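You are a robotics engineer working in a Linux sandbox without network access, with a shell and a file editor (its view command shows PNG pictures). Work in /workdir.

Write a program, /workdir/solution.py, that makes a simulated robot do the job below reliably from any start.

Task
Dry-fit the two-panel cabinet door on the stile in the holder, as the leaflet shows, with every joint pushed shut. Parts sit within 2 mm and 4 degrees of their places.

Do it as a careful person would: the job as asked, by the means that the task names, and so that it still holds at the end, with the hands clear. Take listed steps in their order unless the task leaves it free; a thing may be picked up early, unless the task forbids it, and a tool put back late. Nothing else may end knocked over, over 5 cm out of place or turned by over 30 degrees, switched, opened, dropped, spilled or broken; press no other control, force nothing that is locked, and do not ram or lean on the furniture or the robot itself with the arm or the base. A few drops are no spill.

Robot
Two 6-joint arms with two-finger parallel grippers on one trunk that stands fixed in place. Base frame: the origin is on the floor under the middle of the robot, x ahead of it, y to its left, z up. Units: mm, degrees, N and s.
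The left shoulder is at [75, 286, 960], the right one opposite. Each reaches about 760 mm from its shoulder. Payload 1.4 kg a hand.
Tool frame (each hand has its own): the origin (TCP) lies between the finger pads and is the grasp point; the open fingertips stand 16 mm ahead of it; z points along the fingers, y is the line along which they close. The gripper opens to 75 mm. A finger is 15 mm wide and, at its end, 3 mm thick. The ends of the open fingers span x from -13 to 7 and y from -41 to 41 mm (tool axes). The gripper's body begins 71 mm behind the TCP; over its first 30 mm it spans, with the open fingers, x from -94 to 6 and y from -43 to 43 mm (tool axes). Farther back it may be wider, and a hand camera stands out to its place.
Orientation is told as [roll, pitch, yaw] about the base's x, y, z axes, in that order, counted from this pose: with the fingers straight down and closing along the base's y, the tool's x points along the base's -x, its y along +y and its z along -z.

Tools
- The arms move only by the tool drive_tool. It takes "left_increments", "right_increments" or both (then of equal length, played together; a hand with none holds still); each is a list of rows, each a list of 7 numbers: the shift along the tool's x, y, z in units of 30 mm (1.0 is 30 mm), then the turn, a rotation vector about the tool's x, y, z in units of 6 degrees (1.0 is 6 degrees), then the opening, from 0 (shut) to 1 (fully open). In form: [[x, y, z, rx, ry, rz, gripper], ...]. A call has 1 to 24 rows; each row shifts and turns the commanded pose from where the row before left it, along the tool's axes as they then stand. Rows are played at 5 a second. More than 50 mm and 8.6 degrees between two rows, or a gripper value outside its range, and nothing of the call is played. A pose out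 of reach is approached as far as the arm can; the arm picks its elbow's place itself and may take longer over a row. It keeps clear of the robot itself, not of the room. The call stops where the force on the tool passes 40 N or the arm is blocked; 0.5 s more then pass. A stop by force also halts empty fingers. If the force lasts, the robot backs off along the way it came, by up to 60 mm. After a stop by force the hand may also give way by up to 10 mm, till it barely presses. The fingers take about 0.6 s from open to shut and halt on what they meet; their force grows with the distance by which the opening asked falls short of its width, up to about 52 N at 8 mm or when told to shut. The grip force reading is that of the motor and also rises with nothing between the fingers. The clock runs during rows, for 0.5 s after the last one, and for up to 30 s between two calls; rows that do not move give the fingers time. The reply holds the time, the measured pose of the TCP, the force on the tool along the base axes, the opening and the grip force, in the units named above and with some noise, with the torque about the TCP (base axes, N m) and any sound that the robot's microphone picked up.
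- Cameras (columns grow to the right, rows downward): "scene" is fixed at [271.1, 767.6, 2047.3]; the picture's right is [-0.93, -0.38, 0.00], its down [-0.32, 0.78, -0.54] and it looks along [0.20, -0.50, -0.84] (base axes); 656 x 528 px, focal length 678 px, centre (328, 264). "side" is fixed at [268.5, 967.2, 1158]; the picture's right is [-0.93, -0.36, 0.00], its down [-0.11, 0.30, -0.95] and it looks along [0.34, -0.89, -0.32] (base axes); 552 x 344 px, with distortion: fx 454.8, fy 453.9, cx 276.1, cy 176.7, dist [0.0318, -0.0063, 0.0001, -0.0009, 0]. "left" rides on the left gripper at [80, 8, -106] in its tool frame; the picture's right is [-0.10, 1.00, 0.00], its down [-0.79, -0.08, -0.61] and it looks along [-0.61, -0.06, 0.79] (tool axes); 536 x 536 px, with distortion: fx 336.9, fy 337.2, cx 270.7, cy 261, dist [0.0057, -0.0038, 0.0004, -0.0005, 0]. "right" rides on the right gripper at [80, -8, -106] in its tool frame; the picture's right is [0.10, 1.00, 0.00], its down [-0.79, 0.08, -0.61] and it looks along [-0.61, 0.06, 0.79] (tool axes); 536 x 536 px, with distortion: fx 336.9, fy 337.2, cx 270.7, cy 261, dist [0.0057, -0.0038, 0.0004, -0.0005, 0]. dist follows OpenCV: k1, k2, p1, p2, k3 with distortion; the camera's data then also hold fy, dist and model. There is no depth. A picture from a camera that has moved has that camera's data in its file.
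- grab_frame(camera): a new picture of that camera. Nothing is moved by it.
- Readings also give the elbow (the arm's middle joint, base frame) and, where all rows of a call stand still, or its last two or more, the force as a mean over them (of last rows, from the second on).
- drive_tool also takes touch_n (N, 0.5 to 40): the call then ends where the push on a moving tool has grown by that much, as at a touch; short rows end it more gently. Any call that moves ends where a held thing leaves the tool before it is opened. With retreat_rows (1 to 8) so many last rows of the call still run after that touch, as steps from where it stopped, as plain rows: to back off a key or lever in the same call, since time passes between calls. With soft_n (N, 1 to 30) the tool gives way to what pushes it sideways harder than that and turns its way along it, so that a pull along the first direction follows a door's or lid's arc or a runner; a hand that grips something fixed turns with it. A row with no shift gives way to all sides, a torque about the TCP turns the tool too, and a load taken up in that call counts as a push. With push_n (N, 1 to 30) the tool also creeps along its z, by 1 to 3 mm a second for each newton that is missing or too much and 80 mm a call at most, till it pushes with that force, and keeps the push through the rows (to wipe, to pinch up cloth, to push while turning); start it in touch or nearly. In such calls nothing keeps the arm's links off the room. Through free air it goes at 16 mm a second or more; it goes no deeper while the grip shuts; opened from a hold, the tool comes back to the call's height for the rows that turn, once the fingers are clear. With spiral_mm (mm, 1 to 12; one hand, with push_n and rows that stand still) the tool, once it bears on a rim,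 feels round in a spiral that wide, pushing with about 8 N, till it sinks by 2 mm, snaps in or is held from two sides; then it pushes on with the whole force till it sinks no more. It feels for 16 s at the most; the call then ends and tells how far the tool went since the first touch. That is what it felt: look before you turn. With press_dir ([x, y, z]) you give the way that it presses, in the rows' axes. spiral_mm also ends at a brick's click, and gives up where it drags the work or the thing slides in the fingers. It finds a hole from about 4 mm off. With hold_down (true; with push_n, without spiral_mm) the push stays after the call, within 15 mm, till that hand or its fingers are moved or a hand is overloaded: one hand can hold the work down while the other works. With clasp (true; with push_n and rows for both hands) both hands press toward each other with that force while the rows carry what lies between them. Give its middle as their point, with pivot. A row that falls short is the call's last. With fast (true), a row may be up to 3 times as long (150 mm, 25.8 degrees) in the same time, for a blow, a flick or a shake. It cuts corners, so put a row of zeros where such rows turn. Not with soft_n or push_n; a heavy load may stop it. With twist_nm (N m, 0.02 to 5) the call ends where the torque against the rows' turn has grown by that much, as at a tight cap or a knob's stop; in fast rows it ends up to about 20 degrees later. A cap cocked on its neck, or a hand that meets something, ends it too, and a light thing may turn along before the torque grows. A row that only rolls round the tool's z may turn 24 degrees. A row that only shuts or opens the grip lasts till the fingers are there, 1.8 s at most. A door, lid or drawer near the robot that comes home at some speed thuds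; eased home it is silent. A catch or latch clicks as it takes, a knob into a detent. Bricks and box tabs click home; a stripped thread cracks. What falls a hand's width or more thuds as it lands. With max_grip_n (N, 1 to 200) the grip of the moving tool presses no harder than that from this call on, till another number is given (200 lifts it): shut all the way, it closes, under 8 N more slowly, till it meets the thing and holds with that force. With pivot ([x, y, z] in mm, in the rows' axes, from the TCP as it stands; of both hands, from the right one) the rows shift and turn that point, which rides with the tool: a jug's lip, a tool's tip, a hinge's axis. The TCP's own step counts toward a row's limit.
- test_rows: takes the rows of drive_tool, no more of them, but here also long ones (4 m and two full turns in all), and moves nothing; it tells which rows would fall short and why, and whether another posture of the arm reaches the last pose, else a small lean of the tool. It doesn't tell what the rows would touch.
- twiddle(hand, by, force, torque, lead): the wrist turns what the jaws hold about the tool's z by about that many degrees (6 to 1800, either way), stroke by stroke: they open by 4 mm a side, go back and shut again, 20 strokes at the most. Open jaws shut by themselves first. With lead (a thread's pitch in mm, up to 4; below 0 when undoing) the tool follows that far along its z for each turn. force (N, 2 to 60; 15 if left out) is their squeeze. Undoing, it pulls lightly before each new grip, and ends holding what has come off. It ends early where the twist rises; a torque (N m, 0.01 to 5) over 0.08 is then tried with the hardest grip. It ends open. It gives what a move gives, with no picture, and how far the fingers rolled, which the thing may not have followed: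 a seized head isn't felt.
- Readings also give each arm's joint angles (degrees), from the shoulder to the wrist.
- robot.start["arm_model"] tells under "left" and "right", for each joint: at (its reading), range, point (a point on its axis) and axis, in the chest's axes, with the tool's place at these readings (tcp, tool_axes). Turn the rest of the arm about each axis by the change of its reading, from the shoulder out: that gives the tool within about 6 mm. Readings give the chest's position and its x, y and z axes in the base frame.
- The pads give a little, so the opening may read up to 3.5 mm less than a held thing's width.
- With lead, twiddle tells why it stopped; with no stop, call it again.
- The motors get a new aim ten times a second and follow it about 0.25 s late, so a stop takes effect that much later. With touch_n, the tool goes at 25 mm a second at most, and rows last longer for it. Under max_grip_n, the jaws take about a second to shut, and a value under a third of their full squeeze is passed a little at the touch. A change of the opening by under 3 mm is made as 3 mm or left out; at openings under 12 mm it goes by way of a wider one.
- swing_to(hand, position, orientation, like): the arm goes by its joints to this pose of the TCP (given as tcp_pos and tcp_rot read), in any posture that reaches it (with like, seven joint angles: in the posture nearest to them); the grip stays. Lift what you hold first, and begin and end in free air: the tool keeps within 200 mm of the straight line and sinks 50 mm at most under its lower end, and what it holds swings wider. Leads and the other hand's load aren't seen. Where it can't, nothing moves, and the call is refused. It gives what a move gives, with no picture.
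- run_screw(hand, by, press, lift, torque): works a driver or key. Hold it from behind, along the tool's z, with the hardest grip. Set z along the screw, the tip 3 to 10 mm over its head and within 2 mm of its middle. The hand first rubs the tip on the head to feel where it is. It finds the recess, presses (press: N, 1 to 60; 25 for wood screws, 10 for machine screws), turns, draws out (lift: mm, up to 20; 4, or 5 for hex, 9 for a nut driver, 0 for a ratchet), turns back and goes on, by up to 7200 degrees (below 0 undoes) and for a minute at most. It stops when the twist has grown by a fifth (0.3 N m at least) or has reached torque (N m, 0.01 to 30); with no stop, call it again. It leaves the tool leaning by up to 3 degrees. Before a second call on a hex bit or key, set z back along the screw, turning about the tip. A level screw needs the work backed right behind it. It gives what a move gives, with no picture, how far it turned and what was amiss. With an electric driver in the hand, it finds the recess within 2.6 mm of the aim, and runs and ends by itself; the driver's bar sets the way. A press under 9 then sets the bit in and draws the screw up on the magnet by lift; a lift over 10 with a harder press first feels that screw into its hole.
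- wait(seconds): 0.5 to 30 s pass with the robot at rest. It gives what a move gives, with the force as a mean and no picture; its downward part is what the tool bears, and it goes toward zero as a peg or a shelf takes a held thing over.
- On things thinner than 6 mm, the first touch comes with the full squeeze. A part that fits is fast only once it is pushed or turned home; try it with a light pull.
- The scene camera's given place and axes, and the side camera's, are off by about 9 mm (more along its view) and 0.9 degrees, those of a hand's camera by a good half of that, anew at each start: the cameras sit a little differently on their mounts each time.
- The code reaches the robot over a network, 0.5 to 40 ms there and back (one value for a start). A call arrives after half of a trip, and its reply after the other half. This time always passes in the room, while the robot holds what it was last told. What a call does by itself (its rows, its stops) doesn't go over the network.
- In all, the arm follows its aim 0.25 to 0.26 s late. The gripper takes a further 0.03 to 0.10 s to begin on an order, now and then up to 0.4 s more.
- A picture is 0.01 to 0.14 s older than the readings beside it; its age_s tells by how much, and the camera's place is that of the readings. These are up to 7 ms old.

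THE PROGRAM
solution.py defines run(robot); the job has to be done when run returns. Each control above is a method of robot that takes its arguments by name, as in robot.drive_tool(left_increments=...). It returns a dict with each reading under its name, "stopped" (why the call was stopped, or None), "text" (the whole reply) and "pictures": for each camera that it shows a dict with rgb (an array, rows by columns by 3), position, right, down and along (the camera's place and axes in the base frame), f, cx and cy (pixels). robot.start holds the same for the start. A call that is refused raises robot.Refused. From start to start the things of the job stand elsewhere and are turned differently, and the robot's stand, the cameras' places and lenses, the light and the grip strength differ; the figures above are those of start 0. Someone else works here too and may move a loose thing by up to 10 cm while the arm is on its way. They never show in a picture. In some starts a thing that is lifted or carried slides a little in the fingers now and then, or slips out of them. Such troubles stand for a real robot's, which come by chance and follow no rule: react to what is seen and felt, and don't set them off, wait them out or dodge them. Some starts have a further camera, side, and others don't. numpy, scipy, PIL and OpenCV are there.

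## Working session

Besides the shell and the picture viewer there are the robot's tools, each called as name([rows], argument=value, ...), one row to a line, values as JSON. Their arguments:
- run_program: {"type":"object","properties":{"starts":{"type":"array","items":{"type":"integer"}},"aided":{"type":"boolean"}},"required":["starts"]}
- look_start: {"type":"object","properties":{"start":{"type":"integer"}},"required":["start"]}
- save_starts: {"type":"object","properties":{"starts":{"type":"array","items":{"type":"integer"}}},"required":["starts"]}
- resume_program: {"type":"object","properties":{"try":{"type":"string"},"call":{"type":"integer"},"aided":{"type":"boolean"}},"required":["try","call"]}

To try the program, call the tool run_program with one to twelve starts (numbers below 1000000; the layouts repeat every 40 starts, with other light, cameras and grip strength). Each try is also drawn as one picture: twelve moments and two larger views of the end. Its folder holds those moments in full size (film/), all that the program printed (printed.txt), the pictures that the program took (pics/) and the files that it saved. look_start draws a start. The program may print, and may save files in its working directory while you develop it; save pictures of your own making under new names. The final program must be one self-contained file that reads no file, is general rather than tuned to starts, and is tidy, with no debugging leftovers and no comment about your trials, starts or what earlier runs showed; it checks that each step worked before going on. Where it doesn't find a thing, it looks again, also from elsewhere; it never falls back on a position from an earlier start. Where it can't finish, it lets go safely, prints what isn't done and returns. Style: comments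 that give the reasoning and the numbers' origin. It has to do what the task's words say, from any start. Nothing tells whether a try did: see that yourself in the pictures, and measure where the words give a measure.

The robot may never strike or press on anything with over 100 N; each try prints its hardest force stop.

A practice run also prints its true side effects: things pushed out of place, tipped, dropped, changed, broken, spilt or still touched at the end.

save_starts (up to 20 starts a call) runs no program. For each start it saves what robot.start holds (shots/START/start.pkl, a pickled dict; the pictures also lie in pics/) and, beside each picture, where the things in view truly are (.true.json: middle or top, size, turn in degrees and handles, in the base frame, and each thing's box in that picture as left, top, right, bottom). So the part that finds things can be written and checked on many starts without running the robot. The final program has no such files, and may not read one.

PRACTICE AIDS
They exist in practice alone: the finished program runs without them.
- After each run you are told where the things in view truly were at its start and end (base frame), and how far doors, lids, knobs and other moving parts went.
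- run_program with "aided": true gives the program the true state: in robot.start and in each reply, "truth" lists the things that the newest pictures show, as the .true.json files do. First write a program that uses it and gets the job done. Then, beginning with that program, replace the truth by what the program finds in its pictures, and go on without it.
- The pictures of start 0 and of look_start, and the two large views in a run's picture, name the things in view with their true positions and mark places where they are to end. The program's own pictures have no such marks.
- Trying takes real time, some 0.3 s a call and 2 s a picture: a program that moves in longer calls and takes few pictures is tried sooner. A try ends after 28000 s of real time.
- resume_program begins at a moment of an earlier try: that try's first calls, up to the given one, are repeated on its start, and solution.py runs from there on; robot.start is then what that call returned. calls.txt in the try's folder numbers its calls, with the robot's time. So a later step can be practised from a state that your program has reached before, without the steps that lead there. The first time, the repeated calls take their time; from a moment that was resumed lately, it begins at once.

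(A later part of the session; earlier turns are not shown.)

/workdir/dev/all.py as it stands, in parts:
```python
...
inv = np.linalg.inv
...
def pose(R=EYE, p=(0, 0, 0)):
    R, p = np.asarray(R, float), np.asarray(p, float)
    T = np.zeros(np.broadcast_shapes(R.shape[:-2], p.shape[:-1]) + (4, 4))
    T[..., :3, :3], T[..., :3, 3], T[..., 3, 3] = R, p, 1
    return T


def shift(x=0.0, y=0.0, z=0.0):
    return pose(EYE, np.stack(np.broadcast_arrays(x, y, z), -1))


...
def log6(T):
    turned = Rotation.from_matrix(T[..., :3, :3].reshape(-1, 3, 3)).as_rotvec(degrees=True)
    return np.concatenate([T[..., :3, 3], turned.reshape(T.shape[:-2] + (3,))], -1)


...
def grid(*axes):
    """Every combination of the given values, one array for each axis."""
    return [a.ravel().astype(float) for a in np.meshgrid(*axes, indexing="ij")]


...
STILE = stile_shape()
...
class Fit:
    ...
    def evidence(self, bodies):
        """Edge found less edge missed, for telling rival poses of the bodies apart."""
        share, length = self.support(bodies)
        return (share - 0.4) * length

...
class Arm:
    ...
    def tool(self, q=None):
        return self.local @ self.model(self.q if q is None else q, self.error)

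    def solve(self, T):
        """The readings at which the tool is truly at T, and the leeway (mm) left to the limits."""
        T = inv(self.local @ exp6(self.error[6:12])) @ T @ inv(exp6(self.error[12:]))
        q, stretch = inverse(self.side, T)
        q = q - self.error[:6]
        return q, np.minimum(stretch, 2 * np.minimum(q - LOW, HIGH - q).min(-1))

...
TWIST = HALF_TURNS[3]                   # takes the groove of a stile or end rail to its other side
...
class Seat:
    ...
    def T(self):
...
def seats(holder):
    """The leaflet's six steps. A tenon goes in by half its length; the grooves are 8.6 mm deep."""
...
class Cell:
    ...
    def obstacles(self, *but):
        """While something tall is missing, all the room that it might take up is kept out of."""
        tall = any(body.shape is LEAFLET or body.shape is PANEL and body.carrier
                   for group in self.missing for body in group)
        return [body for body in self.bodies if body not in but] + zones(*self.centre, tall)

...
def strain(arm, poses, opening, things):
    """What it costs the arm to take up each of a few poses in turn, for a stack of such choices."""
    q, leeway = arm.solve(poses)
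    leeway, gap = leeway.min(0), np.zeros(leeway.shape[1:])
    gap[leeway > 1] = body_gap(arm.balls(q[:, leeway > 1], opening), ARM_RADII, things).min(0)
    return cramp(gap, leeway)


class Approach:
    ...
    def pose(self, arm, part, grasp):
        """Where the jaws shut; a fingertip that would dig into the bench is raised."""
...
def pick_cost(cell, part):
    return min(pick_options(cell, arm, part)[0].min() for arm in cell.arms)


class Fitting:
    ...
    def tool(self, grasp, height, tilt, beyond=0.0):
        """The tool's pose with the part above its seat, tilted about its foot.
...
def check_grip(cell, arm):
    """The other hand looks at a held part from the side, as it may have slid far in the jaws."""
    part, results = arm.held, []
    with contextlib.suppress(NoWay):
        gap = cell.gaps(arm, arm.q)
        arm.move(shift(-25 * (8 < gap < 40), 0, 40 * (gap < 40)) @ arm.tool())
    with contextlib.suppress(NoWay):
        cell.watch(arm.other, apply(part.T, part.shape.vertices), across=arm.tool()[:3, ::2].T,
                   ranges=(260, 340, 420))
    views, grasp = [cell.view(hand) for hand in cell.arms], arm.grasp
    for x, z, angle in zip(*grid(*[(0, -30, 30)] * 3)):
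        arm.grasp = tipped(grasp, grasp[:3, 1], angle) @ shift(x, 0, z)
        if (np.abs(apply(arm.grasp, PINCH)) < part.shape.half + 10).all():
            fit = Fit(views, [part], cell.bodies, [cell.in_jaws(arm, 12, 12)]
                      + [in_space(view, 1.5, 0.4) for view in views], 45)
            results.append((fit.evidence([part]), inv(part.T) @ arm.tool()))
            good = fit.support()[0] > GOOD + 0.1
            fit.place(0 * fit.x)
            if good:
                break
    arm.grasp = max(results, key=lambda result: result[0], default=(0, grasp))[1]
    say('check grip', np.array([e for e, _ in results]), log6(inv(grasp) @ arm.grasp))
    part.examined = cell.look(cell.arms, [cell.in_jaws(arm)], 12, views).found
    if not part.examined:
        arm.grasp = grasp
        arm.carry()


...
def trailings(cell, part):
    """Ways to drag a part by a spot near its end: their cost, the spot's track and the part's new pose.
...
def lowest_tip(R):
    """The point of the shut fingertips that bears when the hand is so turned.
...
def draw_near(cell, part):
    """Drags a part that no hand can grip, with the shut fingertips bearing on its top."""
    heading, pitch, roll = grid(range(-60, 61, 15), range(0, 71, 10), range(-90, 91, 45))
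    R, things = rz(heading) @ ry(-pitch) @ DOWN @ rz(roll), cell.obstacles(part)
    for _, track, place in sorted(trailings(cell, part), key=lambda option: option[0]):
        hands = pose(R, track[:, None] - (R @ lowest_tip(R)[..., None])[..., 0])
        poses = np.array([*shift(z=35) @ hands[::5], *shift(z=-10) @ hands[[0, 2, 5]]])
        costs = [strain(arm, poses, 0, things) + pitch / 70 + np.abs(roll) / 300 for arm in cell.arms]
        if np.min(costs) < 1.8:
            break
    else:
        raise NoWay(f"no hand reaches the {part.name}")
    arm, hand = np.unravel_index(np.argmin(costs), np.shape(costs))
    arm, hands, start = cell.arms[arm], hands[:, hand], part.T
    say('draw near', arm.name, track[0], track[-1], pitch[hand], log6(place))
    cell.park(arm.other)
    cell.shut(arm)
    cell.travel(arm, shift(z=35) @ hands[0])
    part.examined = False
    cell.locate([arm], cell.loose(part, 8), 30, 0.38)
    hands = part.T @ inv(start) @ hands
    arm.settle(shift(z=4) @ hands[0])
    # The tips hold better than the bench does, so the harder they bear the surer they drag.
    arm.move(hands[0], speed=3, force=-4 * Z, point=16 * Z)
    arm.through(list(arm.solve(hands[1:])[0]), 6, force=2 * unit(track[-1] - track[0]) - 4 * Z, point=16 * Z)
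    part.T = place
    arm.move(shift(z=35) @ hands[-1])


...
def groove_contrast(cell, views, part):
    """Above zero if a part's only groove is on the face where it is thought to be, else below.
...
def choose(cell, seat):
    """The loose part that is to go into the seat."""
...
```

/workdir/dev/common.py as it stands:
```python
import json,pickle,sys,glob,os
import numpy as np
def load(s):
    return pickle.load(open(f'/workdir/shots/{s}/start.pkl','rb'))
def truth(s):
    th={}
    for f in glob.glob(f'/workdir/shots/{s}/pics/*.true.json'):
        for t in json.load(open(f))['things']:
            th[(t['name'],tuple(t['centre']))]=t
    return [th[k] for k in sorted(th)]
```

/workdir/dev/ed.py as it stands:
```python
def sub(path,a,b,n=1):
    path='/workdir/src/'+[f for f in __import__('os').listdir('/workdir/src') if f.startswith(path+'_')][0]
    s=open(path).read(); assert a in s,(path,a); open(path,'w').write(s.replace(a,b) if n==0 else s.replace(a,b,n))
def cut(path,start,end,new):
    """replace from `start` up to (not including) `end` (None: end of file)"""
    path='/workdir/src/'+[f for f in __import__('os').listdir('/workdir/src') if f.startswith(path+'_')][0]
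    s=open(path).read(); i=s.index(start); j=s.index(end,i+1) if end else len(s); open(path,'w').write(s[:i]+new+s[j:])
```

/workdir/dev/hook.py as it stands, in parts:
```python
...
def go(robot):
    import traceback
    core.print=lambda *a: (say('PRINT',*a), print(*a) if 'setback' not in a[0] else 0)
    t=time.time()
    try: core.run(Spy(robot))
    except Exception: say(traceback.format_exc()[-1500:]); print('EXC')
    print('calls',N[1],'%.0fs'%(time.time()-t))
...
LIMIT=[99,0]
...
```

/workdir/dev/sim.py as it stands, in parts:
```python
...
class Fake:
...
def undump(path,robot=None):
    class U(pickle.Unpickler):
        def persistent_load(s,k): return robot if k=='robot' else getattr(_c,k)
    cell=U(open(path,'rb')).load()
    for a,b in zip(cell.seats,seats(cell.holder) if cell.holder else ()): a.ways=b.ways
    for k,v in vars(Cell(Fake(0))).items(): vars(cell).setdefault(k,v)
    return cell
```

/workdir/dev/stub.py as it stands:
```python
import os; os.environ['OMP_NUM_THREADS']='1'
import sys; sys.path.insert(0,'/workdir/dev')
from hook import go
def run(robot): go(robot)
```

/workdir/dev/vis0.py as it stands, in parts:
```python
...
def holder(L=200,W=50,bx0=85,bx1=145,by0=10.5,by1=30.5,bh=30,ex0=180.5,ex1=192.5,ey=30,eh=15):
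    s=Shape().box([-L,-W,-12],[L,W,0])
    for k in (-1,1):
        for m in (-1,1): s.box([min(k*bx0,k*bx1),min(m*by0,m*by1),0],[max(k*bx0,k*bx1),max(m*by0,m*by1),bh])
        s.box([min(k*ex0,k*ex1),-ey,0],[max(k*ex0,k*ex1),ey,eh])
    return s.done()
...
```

```bash
cd /workdir && cat src/k_finding.py
```

```text
# ---------------------------------------------------------------------------
# Finding things anywhere on the bench
# ---------------------------------------------------------------------------

BENCH = np.array([(-275, -640), (400, 640)])        # the bench top, measured from the holder
WORKTOP = np.array([(-275, -620), (270, 620)])      # that part of it where an arm can get at things
REACHED = np.array([(-175, -250), (175, 250)])      # where a holder can be, measured from MIDDLE
SURE, LIKELY = 0.55, 0.38                           # true finds have a merit of 0.5 to 0.9
MOUNTING = np.array([9, 9, 15, 0.9, 0.9, 0.9])      # how far the scene camera is off its data
GROOVE_SHADE = 0.9                                  # grooves show darker than this, grain lighter
UNKNOWN = 0.35                                      # the share of any colour where nothing is seen


def ramp(value, low, high):
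    return np.clip((value - low) / (high - low), 0, 1)


def materials(view, centre):
    """How much each pixel looks like each material. The grey bench sets the white balance."""
    rgb = cv2.GaussianBlur(view.rgb.astype(np.float32), (0, 0), 1.0) + 1
    spots = np.column_stack(grid(range(-200, 300, 10), range(-560, 561, 10), [TABLE])) + (*centre, 0)
    u, v = view.project(spots[view.shows(spots)]).astype(int).T
    samples = rgb[v, u][np.argsort(rgb[v, u].sum(1))]
    clipped = ramp(rgb.max(2), 225, 250)                # overexposed wood turns white
    rgb /= np.median(samples[len(samples) // 10:len(samples) * 6 // 10], axis=0)
    light, (r, g, b) = rgb.mean(2), np.moveaxis(rgb / rgb.sum(2, keepdims=True), 2, 0)
    # Against the bench, r - b is 0.06 to 0.2 for wood and over 0.26 for the stained panels.
    orange, red = ramp(r - b, 0.21, 0.27), ramp(r - g, 0.32, 0.4)
    wood = ramp(r - b + 0.05 * clipped, 0.035, 0.075) * (1 - orange)
    return {"wood": wood * ramp(light, 1.1, 1.9),
            "beech": ramp(r - b + 0.05 * clipped, 0.06, 0.1) * ramp(light, 1.3, 2.0),
            "brown": wood * (1 - ramp(light, 1.9, 2.4)), "orange": orange * (1 - red),
            "white": (1 - ramp(r - b, 0.1, 0.16)) * ramp(light, 1.6, 2.4)}


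def sample(view, image, points):
    """The image's values where the points are seen (... x n x 3)."""
    uv = view.project(points.astype(np.float32)).astype(np.float32).reshape(-1, points.shape[-2], 2)
    values = [cv2.remap(image, uv[at:at + 30000], None, cv2.INTER_NEAREST, borderValue=UNKNOWN)
              for at in range(0, len(uv), 30000)]
    return np.concatenate(values).reshape(points.shape[:-1])


def carried(group, motion):
    """Copies of a group of bodies, moved; the first carries the others."""
    copies = [copy.copy(body) for body in group]
    for body in copies:
        body.T, body.carrier = motion @ body.T, None if body is copies[0] else copies[0]
    return copies


def surface(body):
    """Points spread over a body's top, or over its face if it is a sheet."""
    points = np.column_stack(grid(*[np.linspace(-0.75, 0.75, 3 + int(h / 60)) * h
                                    for h in body.shape.half])) + body.shape.middle
    if body.shape is LEAFLET:
        points[:, 1] = 0.57 * points[:, 2] - 96
    points = apply(body.T, points)
    if body.shape is not LEAFLET and body.carrier is None:
        points[:, 2] = apply(body.T, body.shape.hulls[0])[:, 2].max()
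    elif body.carrier:
        points = points[points[:, 2] > points[:, 2].mean() + 1]
    return np.unique(points.round(), axis=0)


class Search:
    """Looks through one picture. What known bodies cover counts neither for nor against a find."""

    def __init__(self, cell, view):
        self.cell, self.view = cell, view
        self.colours = materials(view, cell.centre)

    def uncovered(self, but=()):
        covered = np.zeros(self.view.rgb.shape[:2], np.uint8)
        for body in self.cell.bodies + self.view.screens:
            for hull in body.shape.hulls if body not in but else ():
                points = apply(body.T, hull)
                if (apply(inv(self.view.T), points)[:, 2] > 5).all():
                    cv2.fillConvexPoly(covered, cv2.convexHull(
                        self.view.project(points).round().astype(np.int32)), 1)
        return {name: np.where(covered, UNKNOWN, image) for name, image in self.colours.items()}

    def filling(self, colours, group, places):
        """How well the bodies' own colours fill them, with the group shifted to each place."""
        return np.mean([sample(self.view, colours[body.shape.colour], surface(body) + places[:, None])
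                        .mean(1) for body in group], 0)

    def guesses(self, colours, group, count):
        """The likeliest places for a group: its colours lie inside its outline, and not outside."""
        view, found, kept = copy.copy(self.view), [], []
        view.screens, size = [], norm(group[0].shape.half[:2] if group[0].shape is LEAFLET
                                      else group[0].shape.half)
        step = np.clip(size / 12, 3, 12)
        area = self.cell.centre + {HOLDER: REACHED, LEAFLET: BENCH}.get(group[0].shape, WORKTOP)
        places = np.column_stack(grid(*(np.arange(*ends, step) for ends in area.T), [0]))
        middle = sample(view, cv2.dilate(colours[group[-1].shape.colour], np.ones((9, 9))),
                        (places + group[0].T[:3, 3] + Z * group[0].shape.middle[2])[:, None])
        places = places[(middle[:, 0] >= UNKNOWN) | (len(group) > 1)]
        eye, sight = view.T[:3, 3], view.T[:3, 2]
        ahead = (eye + sight * (TABLE - eye[2]) / min(sight[2], -0.3)) * (1, 1, 0)
        lopsided = norm(sum(body.T[:2, 3] for body in group)) > 12      # a tray that is partly empty
        for yaw in np.arange(-180, 180 * lopsided, min(step / size / DEG, 15)) if len(places) else ():
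            turned = carried(group, pose(rz(yaw)))
            filled = self.filling(colours, turned, places)
            index = np.argsort(-filled)[:1500]
            near, score = places[index], filled[index] / 2
            probe = carried(turned, shift(*ahead))
            for body in probe:
                edges = Edges(view, body, probe)
                index = np.flatnonzero(edges.outline)
                index = index[::len(index) // 36 + 1]
                for sign in (1, -1) if len(index) else ():
                    points = edges.P[index] - ahead - sign * 0.75 * step * unit(edges.rate[index])
                    score += sign / len(probe) * sample(view, colours[body.shape.colour],
                                                        points + near[:, None]).mean(1)
            found += [(score[i], *near[i, :2], yaw) for i in np.argsort(-score)[:60]]
        for _, x, y, yaw in sorted(found, reverse=True):
            if len(kept) < count and all(np.hypot(x - a, y - b) + abs(np.sin((yaw - c) * DEG)) * size
                                         > 2 * step for a, b, c in kept):
                kept.append((x, y, yaw))
                yield carried(group, pose(rz(yaw), (x, y, 0)))

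    def likeness(self, colours, group):
        """Near 1 if a group's colours fill it and, for a loose part, do not go on past its ends."""
        lead, spill = group[0], 0
        if isinstance(lead, Part):
            line = np.outer((8, 14, 20, 26) + lead.shape.half.max(), EYE[lead.shape.half.argmax()])
            spill = sample(self.view, colours[lead.shape.colour], apply(lead.T, [line, -line])).mean(1)
        return np.sqrt(self.filling(colours, group, 0 * EYE)[0]) * (1 - ramp(np.max(spill), 0.6, 1) / 3)

    def merit(self, group, colours, mm=6):
        """Fits a group to the picture; near 1 if all its edges and its colours are there."""
        lead = group[0]
        # Until the holder is found, the camera's own error goes into the bench's height and tilt.
        level = [mm / 6, 0.3, 0.3] if self.cell.holder else [12, 1.5, 1.5]
        freedom = Freedom(group, pose(EYE, lead.T[:3, 3]),
                          [mm, mm, *level, min(mm, 9) / norm(lead.shape.half) / DEG])
        scene = list(dict.fromkeys(self.cell.bodies + group))
        share, length = Fit([self.view], group, scene, [freedom], mm).support()
        return share * length / (length + 2) * self.likeness(colours, group)

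    def gone(self, group):
        """Whether a group should show in the picture, and does not."""
        points, eye = surface(group[0]), self.view.T[:3, 3]
        others = [body for body in self.cell.bodies if body not in group] + self.view.screens
        if (self.view.shows(points) & (first_hit(eye, points, others) > 1)).mean() < 0.6:
            return False
        before = [body.T for body in group]
        merit = self.merit(group, self.uncovered(group), 5 if group[0].examined else 12)
        moved = norm(before[0][:3, 3] - group[0].T[:3, 3])
        if merit < 0.5 or moved > 4: say('still', group[0].name, '%.2f' % merit, moved.round())
        if group[0].examined and moved < 8:     # what the hands' cameras told is more exact
            for body, T in zip(group, before):
                body.T = T
        else:
            group[0].examined = False
        return merit < 0.75 * LIKELY

    def best(self, group):
        """The merit of the group's likeliest place, in any of its stances, and a copy of it there."""
        colours, cell = self.uncovered(), self.cell
        lead = group[0]
        rivals = [(self.merit(guess, colours, max(6, norm(lead.shape.half) / 12)), guess)
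                  for stance in stances(group)
                  for guess in self.guesses(colours, stance, 4 if cell.holder else 12)]
        rivals = [(merit, guess) for merit, guess in rivals if not overlaps(core(guess[0]), cell.bodies) and (
            not isinstance(lead, Part) or abs(at_rest(cell, guess[0]) - guess[0].T)[2, 3] < 7)]
        # A part may also be in the seat that is next to be filled, or have dropped back into its tray.
        places = [(seat.T, None) for seat in cell.open_seats()[:1] if seat.kind.shape is lead.shape]
        if isinstance(lead, Part) and lead.home and lead.home[0] in cell.bodies:
            places.append((lead.home[0].T @ lead.home[1], lead.home[0]))
        for T, tray in places:
            guess = [Body(lead.name, lead.shape, T, tray)]
            if not overlaps(core(guess[0]), [body for body in cell.bodies if body.shape is lead.shape]):
                rivals.append((self.merit(guess, self.uncovered([tray, cell.holder]), 1.5), guess))
        # A find that a close look has not borne out is trusted less the next time.
        rivals = [(merit - 0.12 * sum(name == lead.name and norm(place - guess[0].T[:3, 3]) < 30
                                      for name, place in cell.mirages), guess) for merit, guess in rivals]
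        merit, found = max(rivals, key=lambda rival: rival[0], default=(0, None))
        say('find', group[0].name, '%.2f' % merit, found and log6(found[0].T))
        return merit, found


def find(cell, group, pictures, allowance=0.0):
    """Goes through the pictures until one shows the group for sure; else the best find must do.

    Returns the view in which it was found, or None.
    """
    best, found, view = LIKELY - allowance, [], None
    for search in pictures:
        merit, guess = search.best(group)
        if merit > best:
            best, found, view = merit, guess, search.view
        if best > SURE - allowance:
            break
    if found:
        for body, twin in zip(group, found):
            body.T = twin.T
        group[0].carrier = found[0].carrier
        cell.bodies += group
        cell.missing[:] = [other for other in cell.missing if other[0] is not group[0]]
    return view


def stances(group):
    """The ways in which a group can rest, each placed at the origin.

    A stile may also be on the holder's plate, or have toppled onto its blocks.
    """
    lead = group[0]
    if not isinstance(lead, Part):
        return [carried(group, shift(z=lead.T[2, 3]) @ inv(lead.T))]
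    ways = [(rx(90), 0), (EYE, 0)] + {STILE: [(rx(90), PLATE), (EYE, PLATE), (rx(90), PLATE + BLOCKS)],
                                      PANEL: []}.get(lead.shape, [(ry(90), 0)])
    return [[Body(lead.name, lead.shape, pose(R, Z * (TABLE + up + np.abs(R[2]) @ lead.shape.half)))]
            for R, up in ways]


def core(body):
    axis = body.shape.half.argmax()
    return apply(body.T, body.shape.middle
                 + np.outer(np.linspace(-0.8, 0.8, 20), EYE[axis] * body.shape.half))


def at_rest(cell, body):
    """The body's pose when it is set down on the bench, or on the holder if it is over that."""
    along, across, _ = np.abs(apply(inv(cell.holder.T), core(body))).T
    height = TABLE + PLATE * ((along < HOLDER.half[0]) & (across < HOLDER.half[1])).any()
    if abs(body.T[2, 1]) > 0.7 and ((np.abs(along - 110) < 30) & (across < 34)).any():
        height += BLOCKS                # lying flat, it does not fit between them
    return shift(z=height + np.abs(body.T[2, :3]) @ body.shape.half - body.T[2, 3]) @ body.T


def scene_view(cell):
    """A picture from the scene camera, which is first set right against what is well known."""
    for arm in cell.arms:
        cell.park(arm)
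    view = cell.picture("scene")
    known = [body for body in cell.bodies if (body.carrier or body).examined]
    share = 1.0 if cell.scene is None else 0.5
    view.T = view.T if cell.scene is None else cell.scene
    if known:
        fit = Fit([view], known, cell.bodies, [Freedom([view], view.T, share * MOUNTING)], 25 * share)
        if fit.support()[0] < 0.4:
            fit.place(0 * fit.x)
        cell.scene = view.T
    return view


def searches(cell):
    """One picture after the other: the hands' cameras look where the scene camera is not enough."""
    yield Search(cell, scene_view(cell))
    for x, y in ((110, 0), (-90, 0), (-90, 300), (200, 300), (-90, -330), (150, -330)):
        arm = cell.right if y < 0 else cell.left
        with contextlib.suppress(Setback):
            cell.park(arm.other)
            calibrate(cell, arm)
            points = (*cell.centre, TABLE) + corners((x - 90, y - 130, 0), (x + 90, y + 130, 0))
            cell.watch(arm, points, dips=(40, 52, 64), ranges=(340, 420, 500))
            views = [cell.view(arm)]
            if cell.holder:
                cell.look([arm], views=views)
            yield Search(cell, views[0])


def survey(cell):
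    """Checks that everything is still where it was, searches for what is not, and examines that."""
    def needed(group):
        return group[-1].shape not in (BLOCK, STAND) or group[0] in cell.displaced

    def size(body):
        return norm(body.shape.half)

    for _ in range(3):
        pictures, = itertools.tee(searches(cell), 1)    # each copy of this begins at the first one
        first = next(copy.copy(pictures))
        for body in cell.leaders():
            if first.gone(cell.group(body)):
                cell.lose(body)
        # Big things come first, as a small one may look like a piece of a big one.
        for group in sorted(cell.missing, key=lambda group: -size(group[0])):
            find(cell, group, copy.copy(pictures) if needed(group) else [first])
        for arm in cell.arms:
            calibrate(cell, arm)
        for body in sorted(cell.leaders(), key=lambda body: body.T[1, 3]):
            if not body.examined and body.shape is not LEAFLET:
                examine(cell, body)
        lacking = [group[0] for group in cell.missing if needed(group)]
        if not lacking:
            return
    for body in cell.leaders():
        if isinstance(body, Part) and size(body) < max(map(size, lacking)):
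            cell.lose(body)
    del cell.mirages[::2]
    raise Setback("not found: " + ", ".join(body.name for body in lacking))


def find_holder(cell):
    """All else is measured from the holder, so an error in its place does no harm."""
    cell.holder, cell.scene, cell.bodies = None, None, []
    holder = Body("holder", HOLDER, shift(z=TABLE + 34.5))
    view = find(cell, [holder], searches(cell), 0.05)
    if not view:
        raise Setback("the holder is not found")
    # It stands level on the bench; that it seems not to is the camera's error.
    level = pose(rz(log6(holder.T)[5]), (*holder.T[:2, 3], TABLE + 34.5))
    view.T, holder.T = level @ inv(holder.T) @ view.T, level
    Fit([view], [holder], [holder], [on_bench(holder, 30, 3), Freedom([view], view.T, MOUNTING)], 6)
    cell.holder, cell.seats, holder.examined = holder, seats(holder), True
    cell.mirages.append((holder.name, holder.T[:3, 3]))


def calibrate(cell, arm):
    """Learns where the arm's camera and fingers truly are, from five views of the holder."""
    postures = []
    if not arm.mounted:
        cell.park(arm.other)
        cell.find_fingers(arm)
    while cell.holder and len(arm.sightings) < 5:
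        cell.park(arm.other)
        if len(postures) == 10:
            raise Setback(f"the {arm.name} camera does not find the holder")
        cell.watch(arm, apply(cell.holder.T, np.outer((-150, -50, 50, 150), X)), fresh=postures,
                   ranges=(190, 260, 340, 420))
        postures.append(arm.q)
        cell.look([arm], [], 30 if arm.sightings else 70)


def groove_contrast(cell, views, part):
    """Above zero if a part's only groove is on the face where it is thought to be, else below.

    A face's middle is compared with its rims, which works in the shade too, where edges fade.
    """
    half, total = part.shape.half, 0
    along, out = (X, Z) if part.shape is STILE else (Z, X)
    for view, side in itertools.product(views, (1, -1)):
        line = np.outer(np.linspace(-0.85, 0.85, 40), along * half) + side * out * half
        strips = apply(part.T, line + np.outer((-6.8, 6.8, -2, 0, 2), Y)[:, None])
        eye, (a, b) = view.T[:3, 3], view.project(strips[:2])
        seen = np.abs((unit(np.gradient(a, axis=0)) * (b - a)[:, ::-1]) @ (1, -1)) > 7     # pixels wide
        for strip in strips[:2]:
            seen &= (view.shows(strip) & (first_hit(eye, strip, cell.bodies) > 1)
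                     & (first_hit(eye, strip, view.screens, 2) > 1))
        if seen.sum() > 10:
            light = np.median(sample(view, view.channels[..., 0], strips[:, seen]), 1)
            total += side * (GROOVE_SHADE - light[2:].min() / light[:2].mean())
            say('groove', part.name, side, seen.sum(), light, '%.2f' % (light[2:].min() / light[:2].mean()))
    return total


def rivals(cell, part):
    """All the ways in which a part that was seen from afar may truly lie, with their freedoms."""
    axis = part.shape.half.argmax()
    kinds = (NARROW_KIND, WIDE_KIND) if part.name == "rail" else (part.kind,)
    start = part.T
    for kind, roll in itertools.product(kinds, range(0, 360, 30)):
        rolled = start @ pose(turn(axis, roll))
        if roll < 180 or kind in (STILE_KIND, NARROW_KIND):
            part.kind, part.T = kind, rolled
            if roll % 90 == 0:
                part.T = at_rest(cell, part)
                yield cell.resting(part, 5), 1.0
            # It may also be propped up on something, which is less likely.
            part.T = rolled
            yield Freedom([part], rolled, [5, 5, 5, *(3 + 6 * EYE[axis])]), 0.93


def examine(cell, body):
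    """A close look from the side shows just how a thing lies, and which face has the grooves."""
    group, postures, single = cell.group(body), [], isinstance(body, Part)
    found = body.T[:3, 3]
    arms = sorted(cell.arms, key=lambda arm: -arm.side * (body.T[1, 3] - cell.holder.T[1, 3]))
    # Seen from above, a groove's lit wall looks like the wood beside it.
    low = (24, 32) if single else (40, 52)
    for arm, dips in ((arms[0], low), (arms[0], (36, 48)), (arms[1], low), (arms[0], (44, 60))):
        cell.park(arm.other)
        try:
            cell.watch(arm, np.vstack([apply(b.T, b.shape.vertices) for b in group]), fresh=postures,
                       across=[body.T[:3, body.shape.half.argmax()] * single], dips=dips,
                       ranges=(220, 280, 350, 420))
        except Setback:
            continue
        postures.append(arm.q)
        views = [cell.view(arm)]
        cell.look([arm], views=views)
        fit = Fit(views, group, cell.bodies, cell.loose(body, 12), 45)
        (share, length), clear = fit.support(), True
        if single:
            results = []
            for freedom, likelihood in rivals(cell, body):
                trial = Fit(views, group, cell.bodies, [freedom], 14)
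                results.append((trial.evidence(group) * likelihood, trial.support(), body.kind, body.T))
            evidence, (share, length), body.kind, body.T = max(results, key=lambda result: result[0])
            margin = min(evidence - e for e, _, kind, T in results
                         if kind is not body.kind or abs(T[:3, 1] @ body.T[:3, 1]) < 0.77)
            clear = margin > 0.02 * evidence + 1
            if body.kind.lopsided:
                contrast = groove_contrast(cell, views, body)
                body.T = body.T if contrast > 0 else body.T @ TWIST
                clear &= abs(contrast) > 0.06 or dips[0] > 40
            say('   ', 'ev %.0f margin %.1f' % (evidence, margin), body.shape.half)
        search = Search(cell, views[0])
        likeness = search.likeness(search.uncovered(group), group)
        say('examine', body.name, arm.name, 'share %.2f/%d like %.2f' % (share, length, likeness), log6(body.T)); show(views, group, cell.bodies)
        if (share * likeness < (0.6 if single else 0.4)     # the trays are dark, so their edges are faint
                or length < norm(body.shape.half) / 2
                or overlaps(core(body), [other for other in cell.bodies if other not in group])):
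            fit.place(0 * fit.x)
        elif clear:
            body.examined = True
            return
    cell.mirages.append((body.name, found))
    cell.lose(body)
```

```bash
cd /workdir && cat src/l_job.py; cat dev/sim.py; cat dev/build.py; cat ev trc rs mo
```

```text
# ---------------------------------------------------------------------------
# The job
# ---------------------------------------------------------------------------

ATTEMPTS = 10                           # at one seat


def take_stock(cell):
    """What was taken for the holder counts as that only once a hand's camera has seen it."""
    if not (cell.left.sightings or cell.right.sightings):
        cell.missing = kit()
        find_holder(cell)
    survey(cell)


def choose(cell, seat):
    """The loose part that is to go into the seat."""
    parts = [body for body in cell.bodies if body.shape is seat.kind.shape and body not in cell.door]
    if not parts:
        raise Setback(f"there is nothing to make the {seat.name} of")
    if seat.kind is STILE_KIND:
        # A stile on or behind the holder must go first: later it could not be got at.
        return max(parts, key=lambda part: apply(part.T, STILE.vertices)[:, 0].max()
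                   - 3 * body_gap(apply(part.T, STILE_KIND.balls), STILE_KIND.radii, [cell.holder],
                                  bench=False))
    # The hand's camera trails below it, so the parts nearest to the robot are in its way.
    started = [part for part in parts if seat.flip(part) is not None]
    return min(started or parts, key=lambda part: min(pick_cost(cell, part), 9) + part.T[0, 3] / 200)


def fill(cell, seat):
    """Goes on from whatever state the work is in, until the seat holds its part."""
    for count in range(8):
        part = cell.left.held or cell.right.held
        if not part:
            survey(cell)
            part = choose(cell, seat)
            if (flip := seat.flip(part)) is not None:
                return cell.seat(seat, part, flip)
        elif not part.examined:
            check_grip(cell, cell.hand_with(part))
        awkward = 0 if cell.hand_with(part) else pick_cost(cell, part)
        with contextlib.suppress(NoWay):
            if part.shape is PANEL and part.carrier and awkward > 0.3 + 0.2 * count:
                bring_round(cell, part.carrier)
                continue
            if not part.carrier and awkward > max(5 - cell.setbacks, 2) + count:
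                draw_near(cell, part)
                continue
        plan = Plan(cell, part, seat)
        if np.isinf(plan.cost):
            if cell.hand_with(part):
                put_down(cell, cell.hand_with(part))
            raise Setback(f"no grasp gets the {part.name} into its seat")
        say('plan %.1f' % plan.cost, plan.arm.name, log6(plan.grasp.T), plan.approach and vars(plan.approach), plan.way and (-plan.way.lean * plan.way.toward[0], plan.way.hold))
        if not cell.hand_with(part):
            take(cell, plan, part)
        elif plan.way:
            return fit_part(cell, plan, part)
        else:
            hand_over(cell, plan, part)
    raise Setback(f"the {part.name} keeps changing hands")


def regain(cell):
    """After a setback: notes what has slipped out, and gets the hands clear of what they are at."""
    for arm in cell.arms:
        arm.failures += 1
        if arm.slipped():
            cell.lose(arm.held)
            arm.held = None
        elif arm.held:
            arm.held.examined = False
    for arm in sorted(cell.arms, key=lambda arm: bool(arm.held)):
        with contextlib.suppress(Setback):
            arm.relax()
            if cell.gaps(arm, arm.q) < 8 and (arm.held or arm.width > 2):
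                arm.jaws(0 if arm.held else max(arm.opening, arm.width + 12))
            for _ in range(4):
                if cell.gaps(arm, arm.q) < 8:
                    arm.move(shift(z=25) @ arm.tool() if arm.held else arm.tool() @ shift(z=-25))
    for arm in cell.arms:
        with contextlib.suppress(Setback):
            if not arm.held:
                cell.park(arm)


def persist(cell, step, attempts=ATTEMPTS):
    for cell.setbacks in range(attempts):
        try:
            return step()
        except Setback as setback:
            print(f"setback: {setback}")
            say('SETBACK', setback)
            regain(cell)
            if cell.setbacks == attempts - 1:
                raise


def complete(cell, seat):
    say('=====', seat.name)
    if seat in cell.open_seats():
        fill(cell, seat)
    # What stays just a little proud is pushed home by the parts above.
    if drive_home(cell, seat) > 4 and not seat.joints:
        cell.door.remove(seat.part)
        seat.part.jammed = True
        raise Setback(f"the {seat.name} is jammed")


def finish(cell):
    """If the upper stile is at its height over the lower one, all joints between them are shut."""
    top = cell.seats[-1]
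    complete(cell, top)
    if inspect(cell, top).max() > 1.5 * SHUT:
        raise Setback("the joints do not shut")


def run(robot):
    cell = Cell(robot)
    try:
        for arm in cell.arms:
            arm.anchor()
        persist(cell, functools.partial(take_stock, cell), 4)
        for seat in cell.seats:
            persist(cell, functools.partial(complete, cell, seat))
        persist(cell, functools.partial(finish, cell))
        print("The door is together.")
    except Setback:
        print("not done:", ", ".join(seat.name for seat in cell.open_seats()) or "the last joints")
    for arm in cell.arms:
        with contextlib.suppress(Setback):
            if arm.held:
                persist(cell, functools.partial(put_down, cell, arm), 3)
    try:
        persist(cell, functools.partial(put_back, cell), 4)
    except Setback:
        print("not done: the panels' stand is not back in its place")
    for arm in cell.arms:
        with contextlib.suppress(Setback):
            cell.park(arm)
from core import *
HOLD=pickle.load(open('/workdir/dev/holders.pkl','rb'))
class Fake:
    def __init__(s,n): s.start=load(n)
def world(cell,tr,h):
    """bodies from the truth"""
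    cell.holder=Body('holder',HOLDER,pose(rz(-90),(h[0],h[1],774.5))); W=dict(stile=[],rail=[],tenon=[],panel=[])
    for t in tr:
        n=t['name']; c=np.array(t['centre'],float); R=rz(t['yaw'])
        if n=='door stile':
            if t['tilt']>45: R=R@rx(90 if np.sin(np.radians(t['yaw']))<0 else -90)
            else: c[2]+=.5
            W['stile'].append(Part('stile',STILE_KIND,pose(R,c)))
        elif 'rail' in n: W['rail'].append(Part(n,NARROW_KIND if 'narrow' in n else WIDE_KIND,pose(R@rx(90),c)))
        elif n=='beech tenon': W['tenon'].append(Part('tenon',TENON_KIND,pose(R,c)))
        elif n=='door panel': W['panel'].append(Part('panel',PANEL_KIND,pose(R,c)))
        elif n=='tenon block': W['block']=Body('block',BLOCK,pose(R,c))
    if len(W['panel'])==2: W['stand']=Body('stand',STAND,pose(W['panel'][0].T[:3,:3],np.r_[(W['panel'][0].T+W['panel'][1].T)[:2,3]/2,753]))
    cell.bodies=[cell.holder]+W['stile']+W['rail']+W['tenon']+W['panel']+[W[k] for k in('block','stand') if k in W]
    for p in W['tenon']: p.carrier=W.get('block')
    for p in W['panel']: p.carrier=W.get('stand')
    return W

def leaflet(cell,c,yaw):
    sh=Shape().solid(np.array([(x,y,z) for x in(-210,210) for y,z in((-97,-133),(97,-133),(0,133))],float)).done()
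    sh.boxes=[(np.array([0,0,z]),np.array([210,97*(133-z+22)/266,22])) for z in np.linspace(-111,111,6)]
    cell.bodies.append(Body('leaflet',sh,pose(rz(yaw),c)))

import core as _c
_named={id(v):k for k,v in vars(_c).items() if isinstance(v,(Shape,Kind))}
def dump(cell,path):
    class P(pickle.Pickler):
        def persistent_id(s,o): return 'robot' if o is cell.robot else _named.get(id(o))
    with open(path,'wb') as f: P(f).dump(cell)
def undump(path,robot=None):
    class U(pickle.Unpickler):
        def persistent_load(s,k): return robot if k=='robot' else getattr(_c,k)
    cell=U(open(path,'rb')).load()
    for a,b in zip(cell.seats,seats(cell.holder) if cell.holder else ()): a.ways=b.ways
    for k,v in vars(Cell(Fake(0))).items(): vars(cell).setdefault(k,v)
    return cell
"""src/*.py -> one file without the development statements"""
import ast,glob,sys,re
src=open('/workdir/src/0_header.txt').read()+''.join(open(f).read() for f in sorted(glob.glob('/workdir/src/[a-z]_*.py')))
DEV={'say','show','log_lag'}
def isdev(n):
    if isinstance(n,ast.Expr) and isinstance(n.value,ast.Call) and getattr(n.value.func,'id','') in DEV: return True
    return isinstance(n,ast.If) and not n.orelse and all(isdev(b) for b in n.body)
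lines=src.split('\n'); drop=set()
for n in ast.walk(ast.parse(src)):
    if isinstance(n,ast.stmt) and isdev(n): drop|=set(range(n.lineno-1,n.end_lineno))
drop|={i for i,l in enumerate(lines) if l.rstrip().endswith('# dev')}
out='\n'.join(l for i,l in enumerate(lines) if i not in drop).replace('except NoWay as e:','except NoWay:')
tree=ast.parse(out)
# names that are used but never defined, and defined but never used
import builtins
used={n.id for n in ast.walk(tree) if isinstance(n,ast.Name) and isinstance(n.ctx,ast.Load)}|{n.attr for n in ast.walk(tree) if isinstance(n,ast.Attribute) and isinstance(n.ctx,ast.Load)}
names={n.id for n in ast.walk(tree) if isinstance(n,ast.Name) and isinstance(n.ctx,ast.Load)}
defined={n.id for n in ast.walk(tree) if isinstance(n,ast.Name) and not isinstance(n.ctx,ast.Load)}|{n.name for n in ast.walk(tree) if isinstance(n,(ast.FunctionDef,ast.ClassDef))}|{n.arg for n in ast.walk(tree) if isinstance(n,ast.arg)}|{(a.asname or a.name).split('.')[0] for n in ast.walk(tree) if isinstance(n,(ast.Import,ast.ImportFrom)) for a in n.names}|{n.name for n in ast.walk(tree) if isinstance(n,ast.ExceptHandler)}
print('undefined',names-defined-set(dir(builtins))); print('unused',defined-used-{'run','_',None,'__init__','__getitem__'})
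for f in ast.walk(tree):
    if isinstance(f,ast.FunctionDef):
        st={n.id for n in ast.walk(f) if isinstance(n,ast.Name) and not isinstance(n.ctx,ast.Load)}|{a.arg for a in f.args.args}; ld={n.id for n in ast.walk(f) if isinstance(n,ast.Name) and isinstance(n.ctx,ast.Load)}
        if st-ld-{'_','self'}: print('  unused in',f.name,st-ld-{'_','self'})
long=[i+1 for i,l in enumerate(out.split('\n')) if len(l)>105]; print(len(out.split('\n')),'lines; long:',len(long))
open(sys.argv[1] if len(sys.argv)>1 else '/workdir/solution.py','w').write(out)
#!/bin/bash
# ev START : the events of the newest run
W=${W:-170} ./trc $1 | grep -v 'look L.*True\|show L\|PRINT setback\|] line \|] ev \|] find \|] examine \|clamped'
#!/bin/bash
# tr [start] : newest trace
d=$(ls -d /workdir/runs/*start$1 | tail -1); cat $d/trace.txt | sed 's/  */ /g; s/\[ /[/g; s/ \]/]/g' | cut -c1-${W:-240}
#!/bin/bash
# rs RUN STATEFILE ONLY [SETBACKS] : a stub that resumes
printf 'import os; os.environ["OMP_NUM_THREADS"]="1"\nimport sys\nsys.path.insert(0,"/workdir/dev")\nimport hook\nhook.LIMIT[0]=%s\ndef run(robot): hook.resume(robot,"/workdir/runs/%s/%s.pkl",only=%s)\n' ${4:-2} $1 $2 ${3:-99} > /workdir/solution.py
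#!/usr/bin/env python3
# mo START n1 n2 ... [-s scale] : mosaic of look pictures of the newest run
import sys,glob,cv2,numpy as np
a=sys.argv[1:]; s=None
if '-s' in a: s=float(a[-1]); a=a[:-2]
d=sorted(glob.glob(f'/workdir/runs/*start{a[0]}'))[-1] if '_' not in a[0] else '/workdir/runs/'+a[0]
ims=[cv2.imread(f'{d}/L{int(n):03d}.jpg') for n in a[1:]]
s=s or (1 if len(ims)==1 else .65)
ims=[cv2.resize(i,None,fx=s,fy=s,interpolation=cv2.INTER_AREA) for i in ims]
h=max(i.shape[0] for i in ims); w=max(i.shape[1] for i in ims)
ims=[np.pad(i,((0,h-i.shape[0]),(0,w-i.shape[1]),(0,0))) for i in ims]; n=min(2,len(ims))
while len(ims)%n: ims.append(0*ims[0])
cv2.imwrite('/workdir/dev/m.png',np.vstack([np.hstack(ims[i:i+n]) for i in range(0,len(ims),n)]))
```

```bash
cd /workdir && PYTHONPATH=dev python3 - <<'E'
from ed import *
sub('k','''    found = body.T[:3, 3]
    arms = sorted''','''    found, grooved = body.T[:3, 3], 0 * Z       # the way that the groove faces, summed over the views
    arms = sorted''')
sub('k','''                contrast = groove_contrast(cell, views, body)
                body.T = body.T if contrast > 0 else body.T @ TWIST
                clear &= abs(contrast) > 0.06 or dips[0] > 40
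''','''                out = body.T[:3, 2 if body.shape is STILE else 0]
                grooved = grooved + groove_contrast(cell, views, body) * out
                body.T = body.T if grooved @ out >= 0 else body.T @ TWIST
                clear &= abs(grooved @ out) > 0.06 or dips[0] > 40
''')
sub('i','''            results.append((fit.evidence([part]), inv(part.T) @ arm.tool()))
''','''            wrong = part.kind.lopsided and groove_contrast(cell, views, part) < -0.06
            results.append((fit.evidence([part]), inv(part.T @ TWIST if wrong else part.T) @ arm.tool()))
''')
E
cat dev/core.py | head -30; ls runs/045_start54/*.pkl; ./ev 54 | grep -v "still\|groove\|] look" | head -40
```

```text
import glob,sys,pickle,json,time,os
_src=''.join(open(f).read() for f in sorted(glob.glob('/workdir/src/[a-z]_*.py')))
exec(compile(_src,'/workdir/dev/all.py','exec')); open('/workdir/dev/all.py','w').write(_src)
from common import load,truth
np.set_printoptions(precision=1,suppress=True,linewidth=170)
def draw(v,bodies,scene=None,k=1,im=None,col=(0,255,0)):
    if im is None: im=cv2.resize(v.rgb[:,:,::-1],None,fx=k,fy=k,interpolation=cv2.INTER_CUBIC)
    for b in bodies:
        e=Edges(v,b,bodies if scene is None else scene)
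        for u in e.uv: cv2.circle(im,(int((u[0]+.5)*k),int((u[1]+.5)*k)),1 if k>1 else 0,col,-1)
    return im
def mosaic(ims,n,path='/workdir/dev/m.png'):
    h=max(i.shape[0] for i in ims); w=max(i.shape[1] for i in ims)
    ims=[np.pad(i,((0,h-i.shape[0]),(0,w-i.shape[1]),(0,0))) for i in ims]
    while len(ims)%n: ims.append(np.zeros_like(ims[0]))
    cv2.imwrite(path,np.vstack([np.hstack(ims[i:i+n]) for i in range(0,len(ims),n)]))
def truth_bodies(tr):
    B=[]
    for t in tr:
        sh={'door stile':STILE,'narrow rail':NARROW_RAIL,'wide rail':WIDE_RAIL,'door panel':PANEL,'tenon block':BLOCK,'panel stand':STAND,'beech tenon':TENON}.get(t['name'])
        if sh is None: continue
        c=list(t['centre'])
        if sh is STILE and t['tilt']==0: c[2]+=.5
        B.append(Body(t['name'],sh,pose(rz(t['yaw'])@rx(90 if t['tilt']==90 else 0),c)))
    return B
runs/045_start54/scene.pkl
runs/045_start54/setback0089.pkl
runs/045_start54/setback0094.pkl
runs/045_start54/setback0097.pkl
runs/045_start54/setback0100.pkl
runs/045_start54/state0069.pkl
runs/045_start54/state0093.pkl
runs/045_start54/state0096.pkl
runs/045_start54/state0099.pkl
[69] ===== lower stile
[71] draw near right [792.2 -340.3 786.3] [679.4 -423.2 786.3] 60.0 [750.1 -308.2 763.2 -0.1 -0.3 -121.6]
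[89] SETBACK no grasp gets the stile into its seat
[93] ===== lower stile
[94] SETBACK no grasp gets the stile into its seat
[96] ===== lower stile
[97] SETBACK no grasp gets the stile into its seat
[99] ===== lower stile
[100] SETBACK no grasp gets the stile into its seat
[100] Traceback (most recent call last):
 File "/workdir/dev/all.py", line 3097, in persist
 return step()
 File "/workdir/dev/hook.py", line 63, in complete
 dump(cell,f'state{N[1]:04d}.pkl'); _complete(cell,seat)
 ~~~~~~~~~^^^^^^^^^^^
 File "/workdir/dev/all.py", line 3109, in complete
 fill(cell, seat)
 ~~~~^^^^^^^^^^^^
 File "/workdir/dev/all.py", line 3060, in fill
 raise Setback(f"no grasp gets the {part.name} into its seat")
core.Setback: no grasp gets the stile into its seat

During handling of the above exception, another exception occurred:

Traceback (most recent call last):
 File "/workdir/dev/hook.py", line 132, in first
 for seat in cell.seats[:n]: persist(cell,functools.partial(complete,cell,seat))
 ~~~~~~~^^^^^^^^^^^^^^^^^^^^^^^^^^^^^^^^^^^^^^^^^^^^
 File "/workdir/dev/all.py", line 3101, in persist
 regain(cell)
 ~~~~~~^^^^^^
 File "/workdir/dev/hook.py", line 122, in regain
 if LIMIT[1]>=LIMIT[0]: raise Enough()
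 ^^^^^^^^^^^^^^
hook.Enough
```

```bash
cd /workdir/dev && cat > t40.py <<'E'
from sim import *
cell=undump('/workdir/runs/045_start54/state0093.pkl',Fake(14))
print(cell.holder.T[:3,3])
for b in cell.bodies: print(b.name,log6(b.T), b.examined)
part=choose(cell,cell.seats[0]); print('part',log6(part.T),pick_cost(cell,part))
opts=sorted(trailings(cell,part),key=lambda o:o[0])
heading, pitch, roll = grid(range(-60, 61, 15), range(0, 91, 10), range(-90, 91, 45))
R, things = rz(heading) @ ry(-pitch) @ DOWN @ rz(roll), cell.obstacles(part)
for c,track,place in opts[:25]:
    hands = pose(R, track[:, None] - (R @ lowest_tip(R)[..., None])[..., 0])
    poses = np.array([*shift(z=35) @ hands[::5], *shift(z=-10) @ hands[[0, 2, 5]]])
    costs = np.array([strain(arm, poses, 0, things) + pitch / 70 + np.abs(roll) / 300 for arm in cell.arms])
    lee=np.array([arm.solve(poses)[1].min(0) for arm in cell.arms])
    a,h=np.unravel_index(costs.argmin(),costs.shape)
    print('%.1f'%c,track[0],track[-1],'%.1f'%costs.min(),a,pitch[h],'lee',lee.max())
E
python3 t40.py
```

```text
[660.7  80.7 774.5]
holder [660.7  80.7 774.5   0.    0.  -89.3] True
leaflet [950.5 373.6 754.2  -1.1   1.2 -96.5] False
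stile [552.3  58.1 750.8  70.5 -66.9 -67. ] True
block [ 510.7 -246.2  750.    -0.1    0.1 -105.2] True
tenon [ 471.  -201.7  766.1   -0.1    0.1 -105.2] False
tenon [ 519.2 -214.8  766.    -0.1    0.1 -105.2] False
tenon [ 567.5 -227.9  765.9   -0.1    0.1 -105.2] False
tenon [ 453.9 -264.4  766.1   -0.1    0.1 -105.2] False
tenon [ 502.2 -277.5  765.9   -0.1    0.1 -105.2] False
tenon [ 550.4 -290.7  765.8   -0.1    0.1 -105.2] False
stand [ 672.8 -230.1  753.2    0.1    0.   -81.1] True
panel [ 643.7 -235.4  818.2    1.2   -0.9  -81. ] False
panel [ 699.3 -226.1  818.3    0.9   -0.8  -81.1] False
rail [528.7 412.2 752.1  67.5 -71.5 -72.5] True
rail [633.  562.1 753.5  56.4 -85.9 -86.8] True
rail [481.1 308.  751.1  78.3 -53.5 -53.6] True
stile [ 815.4 -216.5  750.2   64.7  -76.3  -76.1] True
part [ 815.4 -216.5  750.2   64.7  -76.3  -76.1] inf
7.5 [ 793.3 -349.7  760.3] [ 717.3 -414.7  760.3] 2.0 1 60.0 lee 40.79336004664327
7.7 [ 793.3 -349.7  760.3] [ 753.3 -350.1  760.3] inf 0 0.0 lee 40.79336004664327
7.7 [ 793.3 -349.7  760.3] [ 755.6 -336.4  760.3] inf 0 0.0 lee 40.79336004664327
7.7 [ 793.3 -349.7  760.3] [ 740.1 -395.2  760.3] 2.0 1 60.0 lee 40.79336004664327
7.8 [ 793.3 -349.7  760.3] [ 755.8 -363.8  760.3] 1.8 1 60.0 lee 40.79336004664327
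7.8 [ 793.3 -349.7  760.3] [ 762.4 -324.3  760.3] inf 0 0.0 lee 40.79336004664327
8.0 [ 793.3 -349.7  760.3] [ 762.9 -375.7  760.3] 1.9 1 60.0 lee 40.79336004664327
8.1 [837.6 -83.4 760.3] [ 914.8 -146.9  760.3] inf 0 0.0 lee -92.83839702885507
8.2 [ 793.3 -349.7  760.3] [ 724.5 -471.6  760.3] inf 0 0.0 lee 40.79336004664327
8.2 [ 793.3 -349.7  760.3] [ 744.1 -436.8  760.3] inf 0 0.0 lee 40.79336004664327
8.2 [837.6 -83.4 760.3] [ 891.6 -127.9  760.3] inf 0 0.0 lee -74.83626780226518
8.2 [ 793.3 -349.7  760.3] [ 758.9 -410.7  760.3] 2.0 1 60.0 lee 40.79336004664327
8.2 [ 793.3 -349.7  760.3] [ 699.9 -515.2  760.3] inf 0 0.0 lee 40.79336004664327
8.2 [837.6 -83.4 760.3] [ 903.6 -106.7  760.3] inf 0 0.0 lee -91.14127520343959
8.3 [ 793.3 -349.7  760.3] [ 773.6 -384.6  760.3] 1.9 1 60.0 lee 40.79336004664327
8.3 [837.6 -83.4 760.3] [875.3 -96.7 760.3] inf 0 0.0 lee -67.29124455099293
8.3 [837.6 -83.4 760.3] [ 868.5 -108.8  760.3] inf 0 0.0 lee -57.69916850213849
8.4 [837.6 -83.4 760.3] [877.6 -83.  760.3] inf 0 0.0 lee -72.90959721219429
8.4 [837.6 -83.4 760.3] [907.6 -82.7 760.3] inf 0 0.0 lee -100.81559833672998
8.4 [837.6 -83.4 760.3] [875.  -69.3 760.3] inf 0 0.0 lee -74.25095419719037
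8.5 [837.6 -83.4 760.3] [ 743.9 -118.5  760.3] inf 0 0.0 lee -35.46456026647843
8.5 [837.6 -83.4 760.3] [737.6 -84.3 760.3] inf 0 0.0 lee -35.46456026647843
8.5 [837.6 -83.4 760.3] [868.  -57.4 760.3] inf 0 0.0 lee -71.17830053608952
8.5 [837.6 -83.4 760.3] [903.1 -58.8 760.3] inf 0 0.0 lee -103.4215591531904
8.6 [837.6 -83.4 760.3] [857.2 -48.5 760.3] inf 0 0.0 lee -64.00748057210683
```

View /workdir/runs/045_start54/pics/000_scene.png

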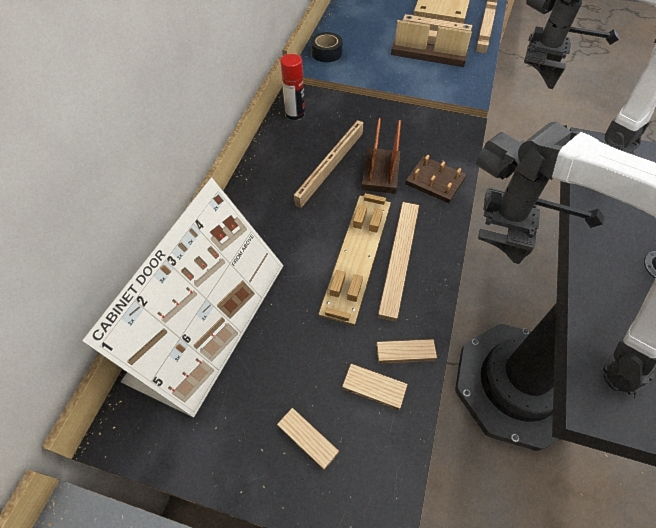

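```bash
cd /workdir && PYTHONPATH=dev python3 - <<'E'
from ed import *
sub('i','if np.min(costs) < 1.8:','if np.min(costs) < 1.8 + 0.3 * cell.setbacks:')
E
python3 dev/build.py dev/built.py; cat > solution.py <<'E'
import os; os.environ['OMP_NUM_THREADS']='1'
import sys; sys.path.insert(0,'/workdir/dev')
import hook
hook.LIMIT[0]=9
def run(robot): hook.go(robot)
E
cp solution.py dev/stub.py
```

```text
undefined set()
unused set()
  unused in plan_drag {'cost'}
3117 lines; long: 26
```

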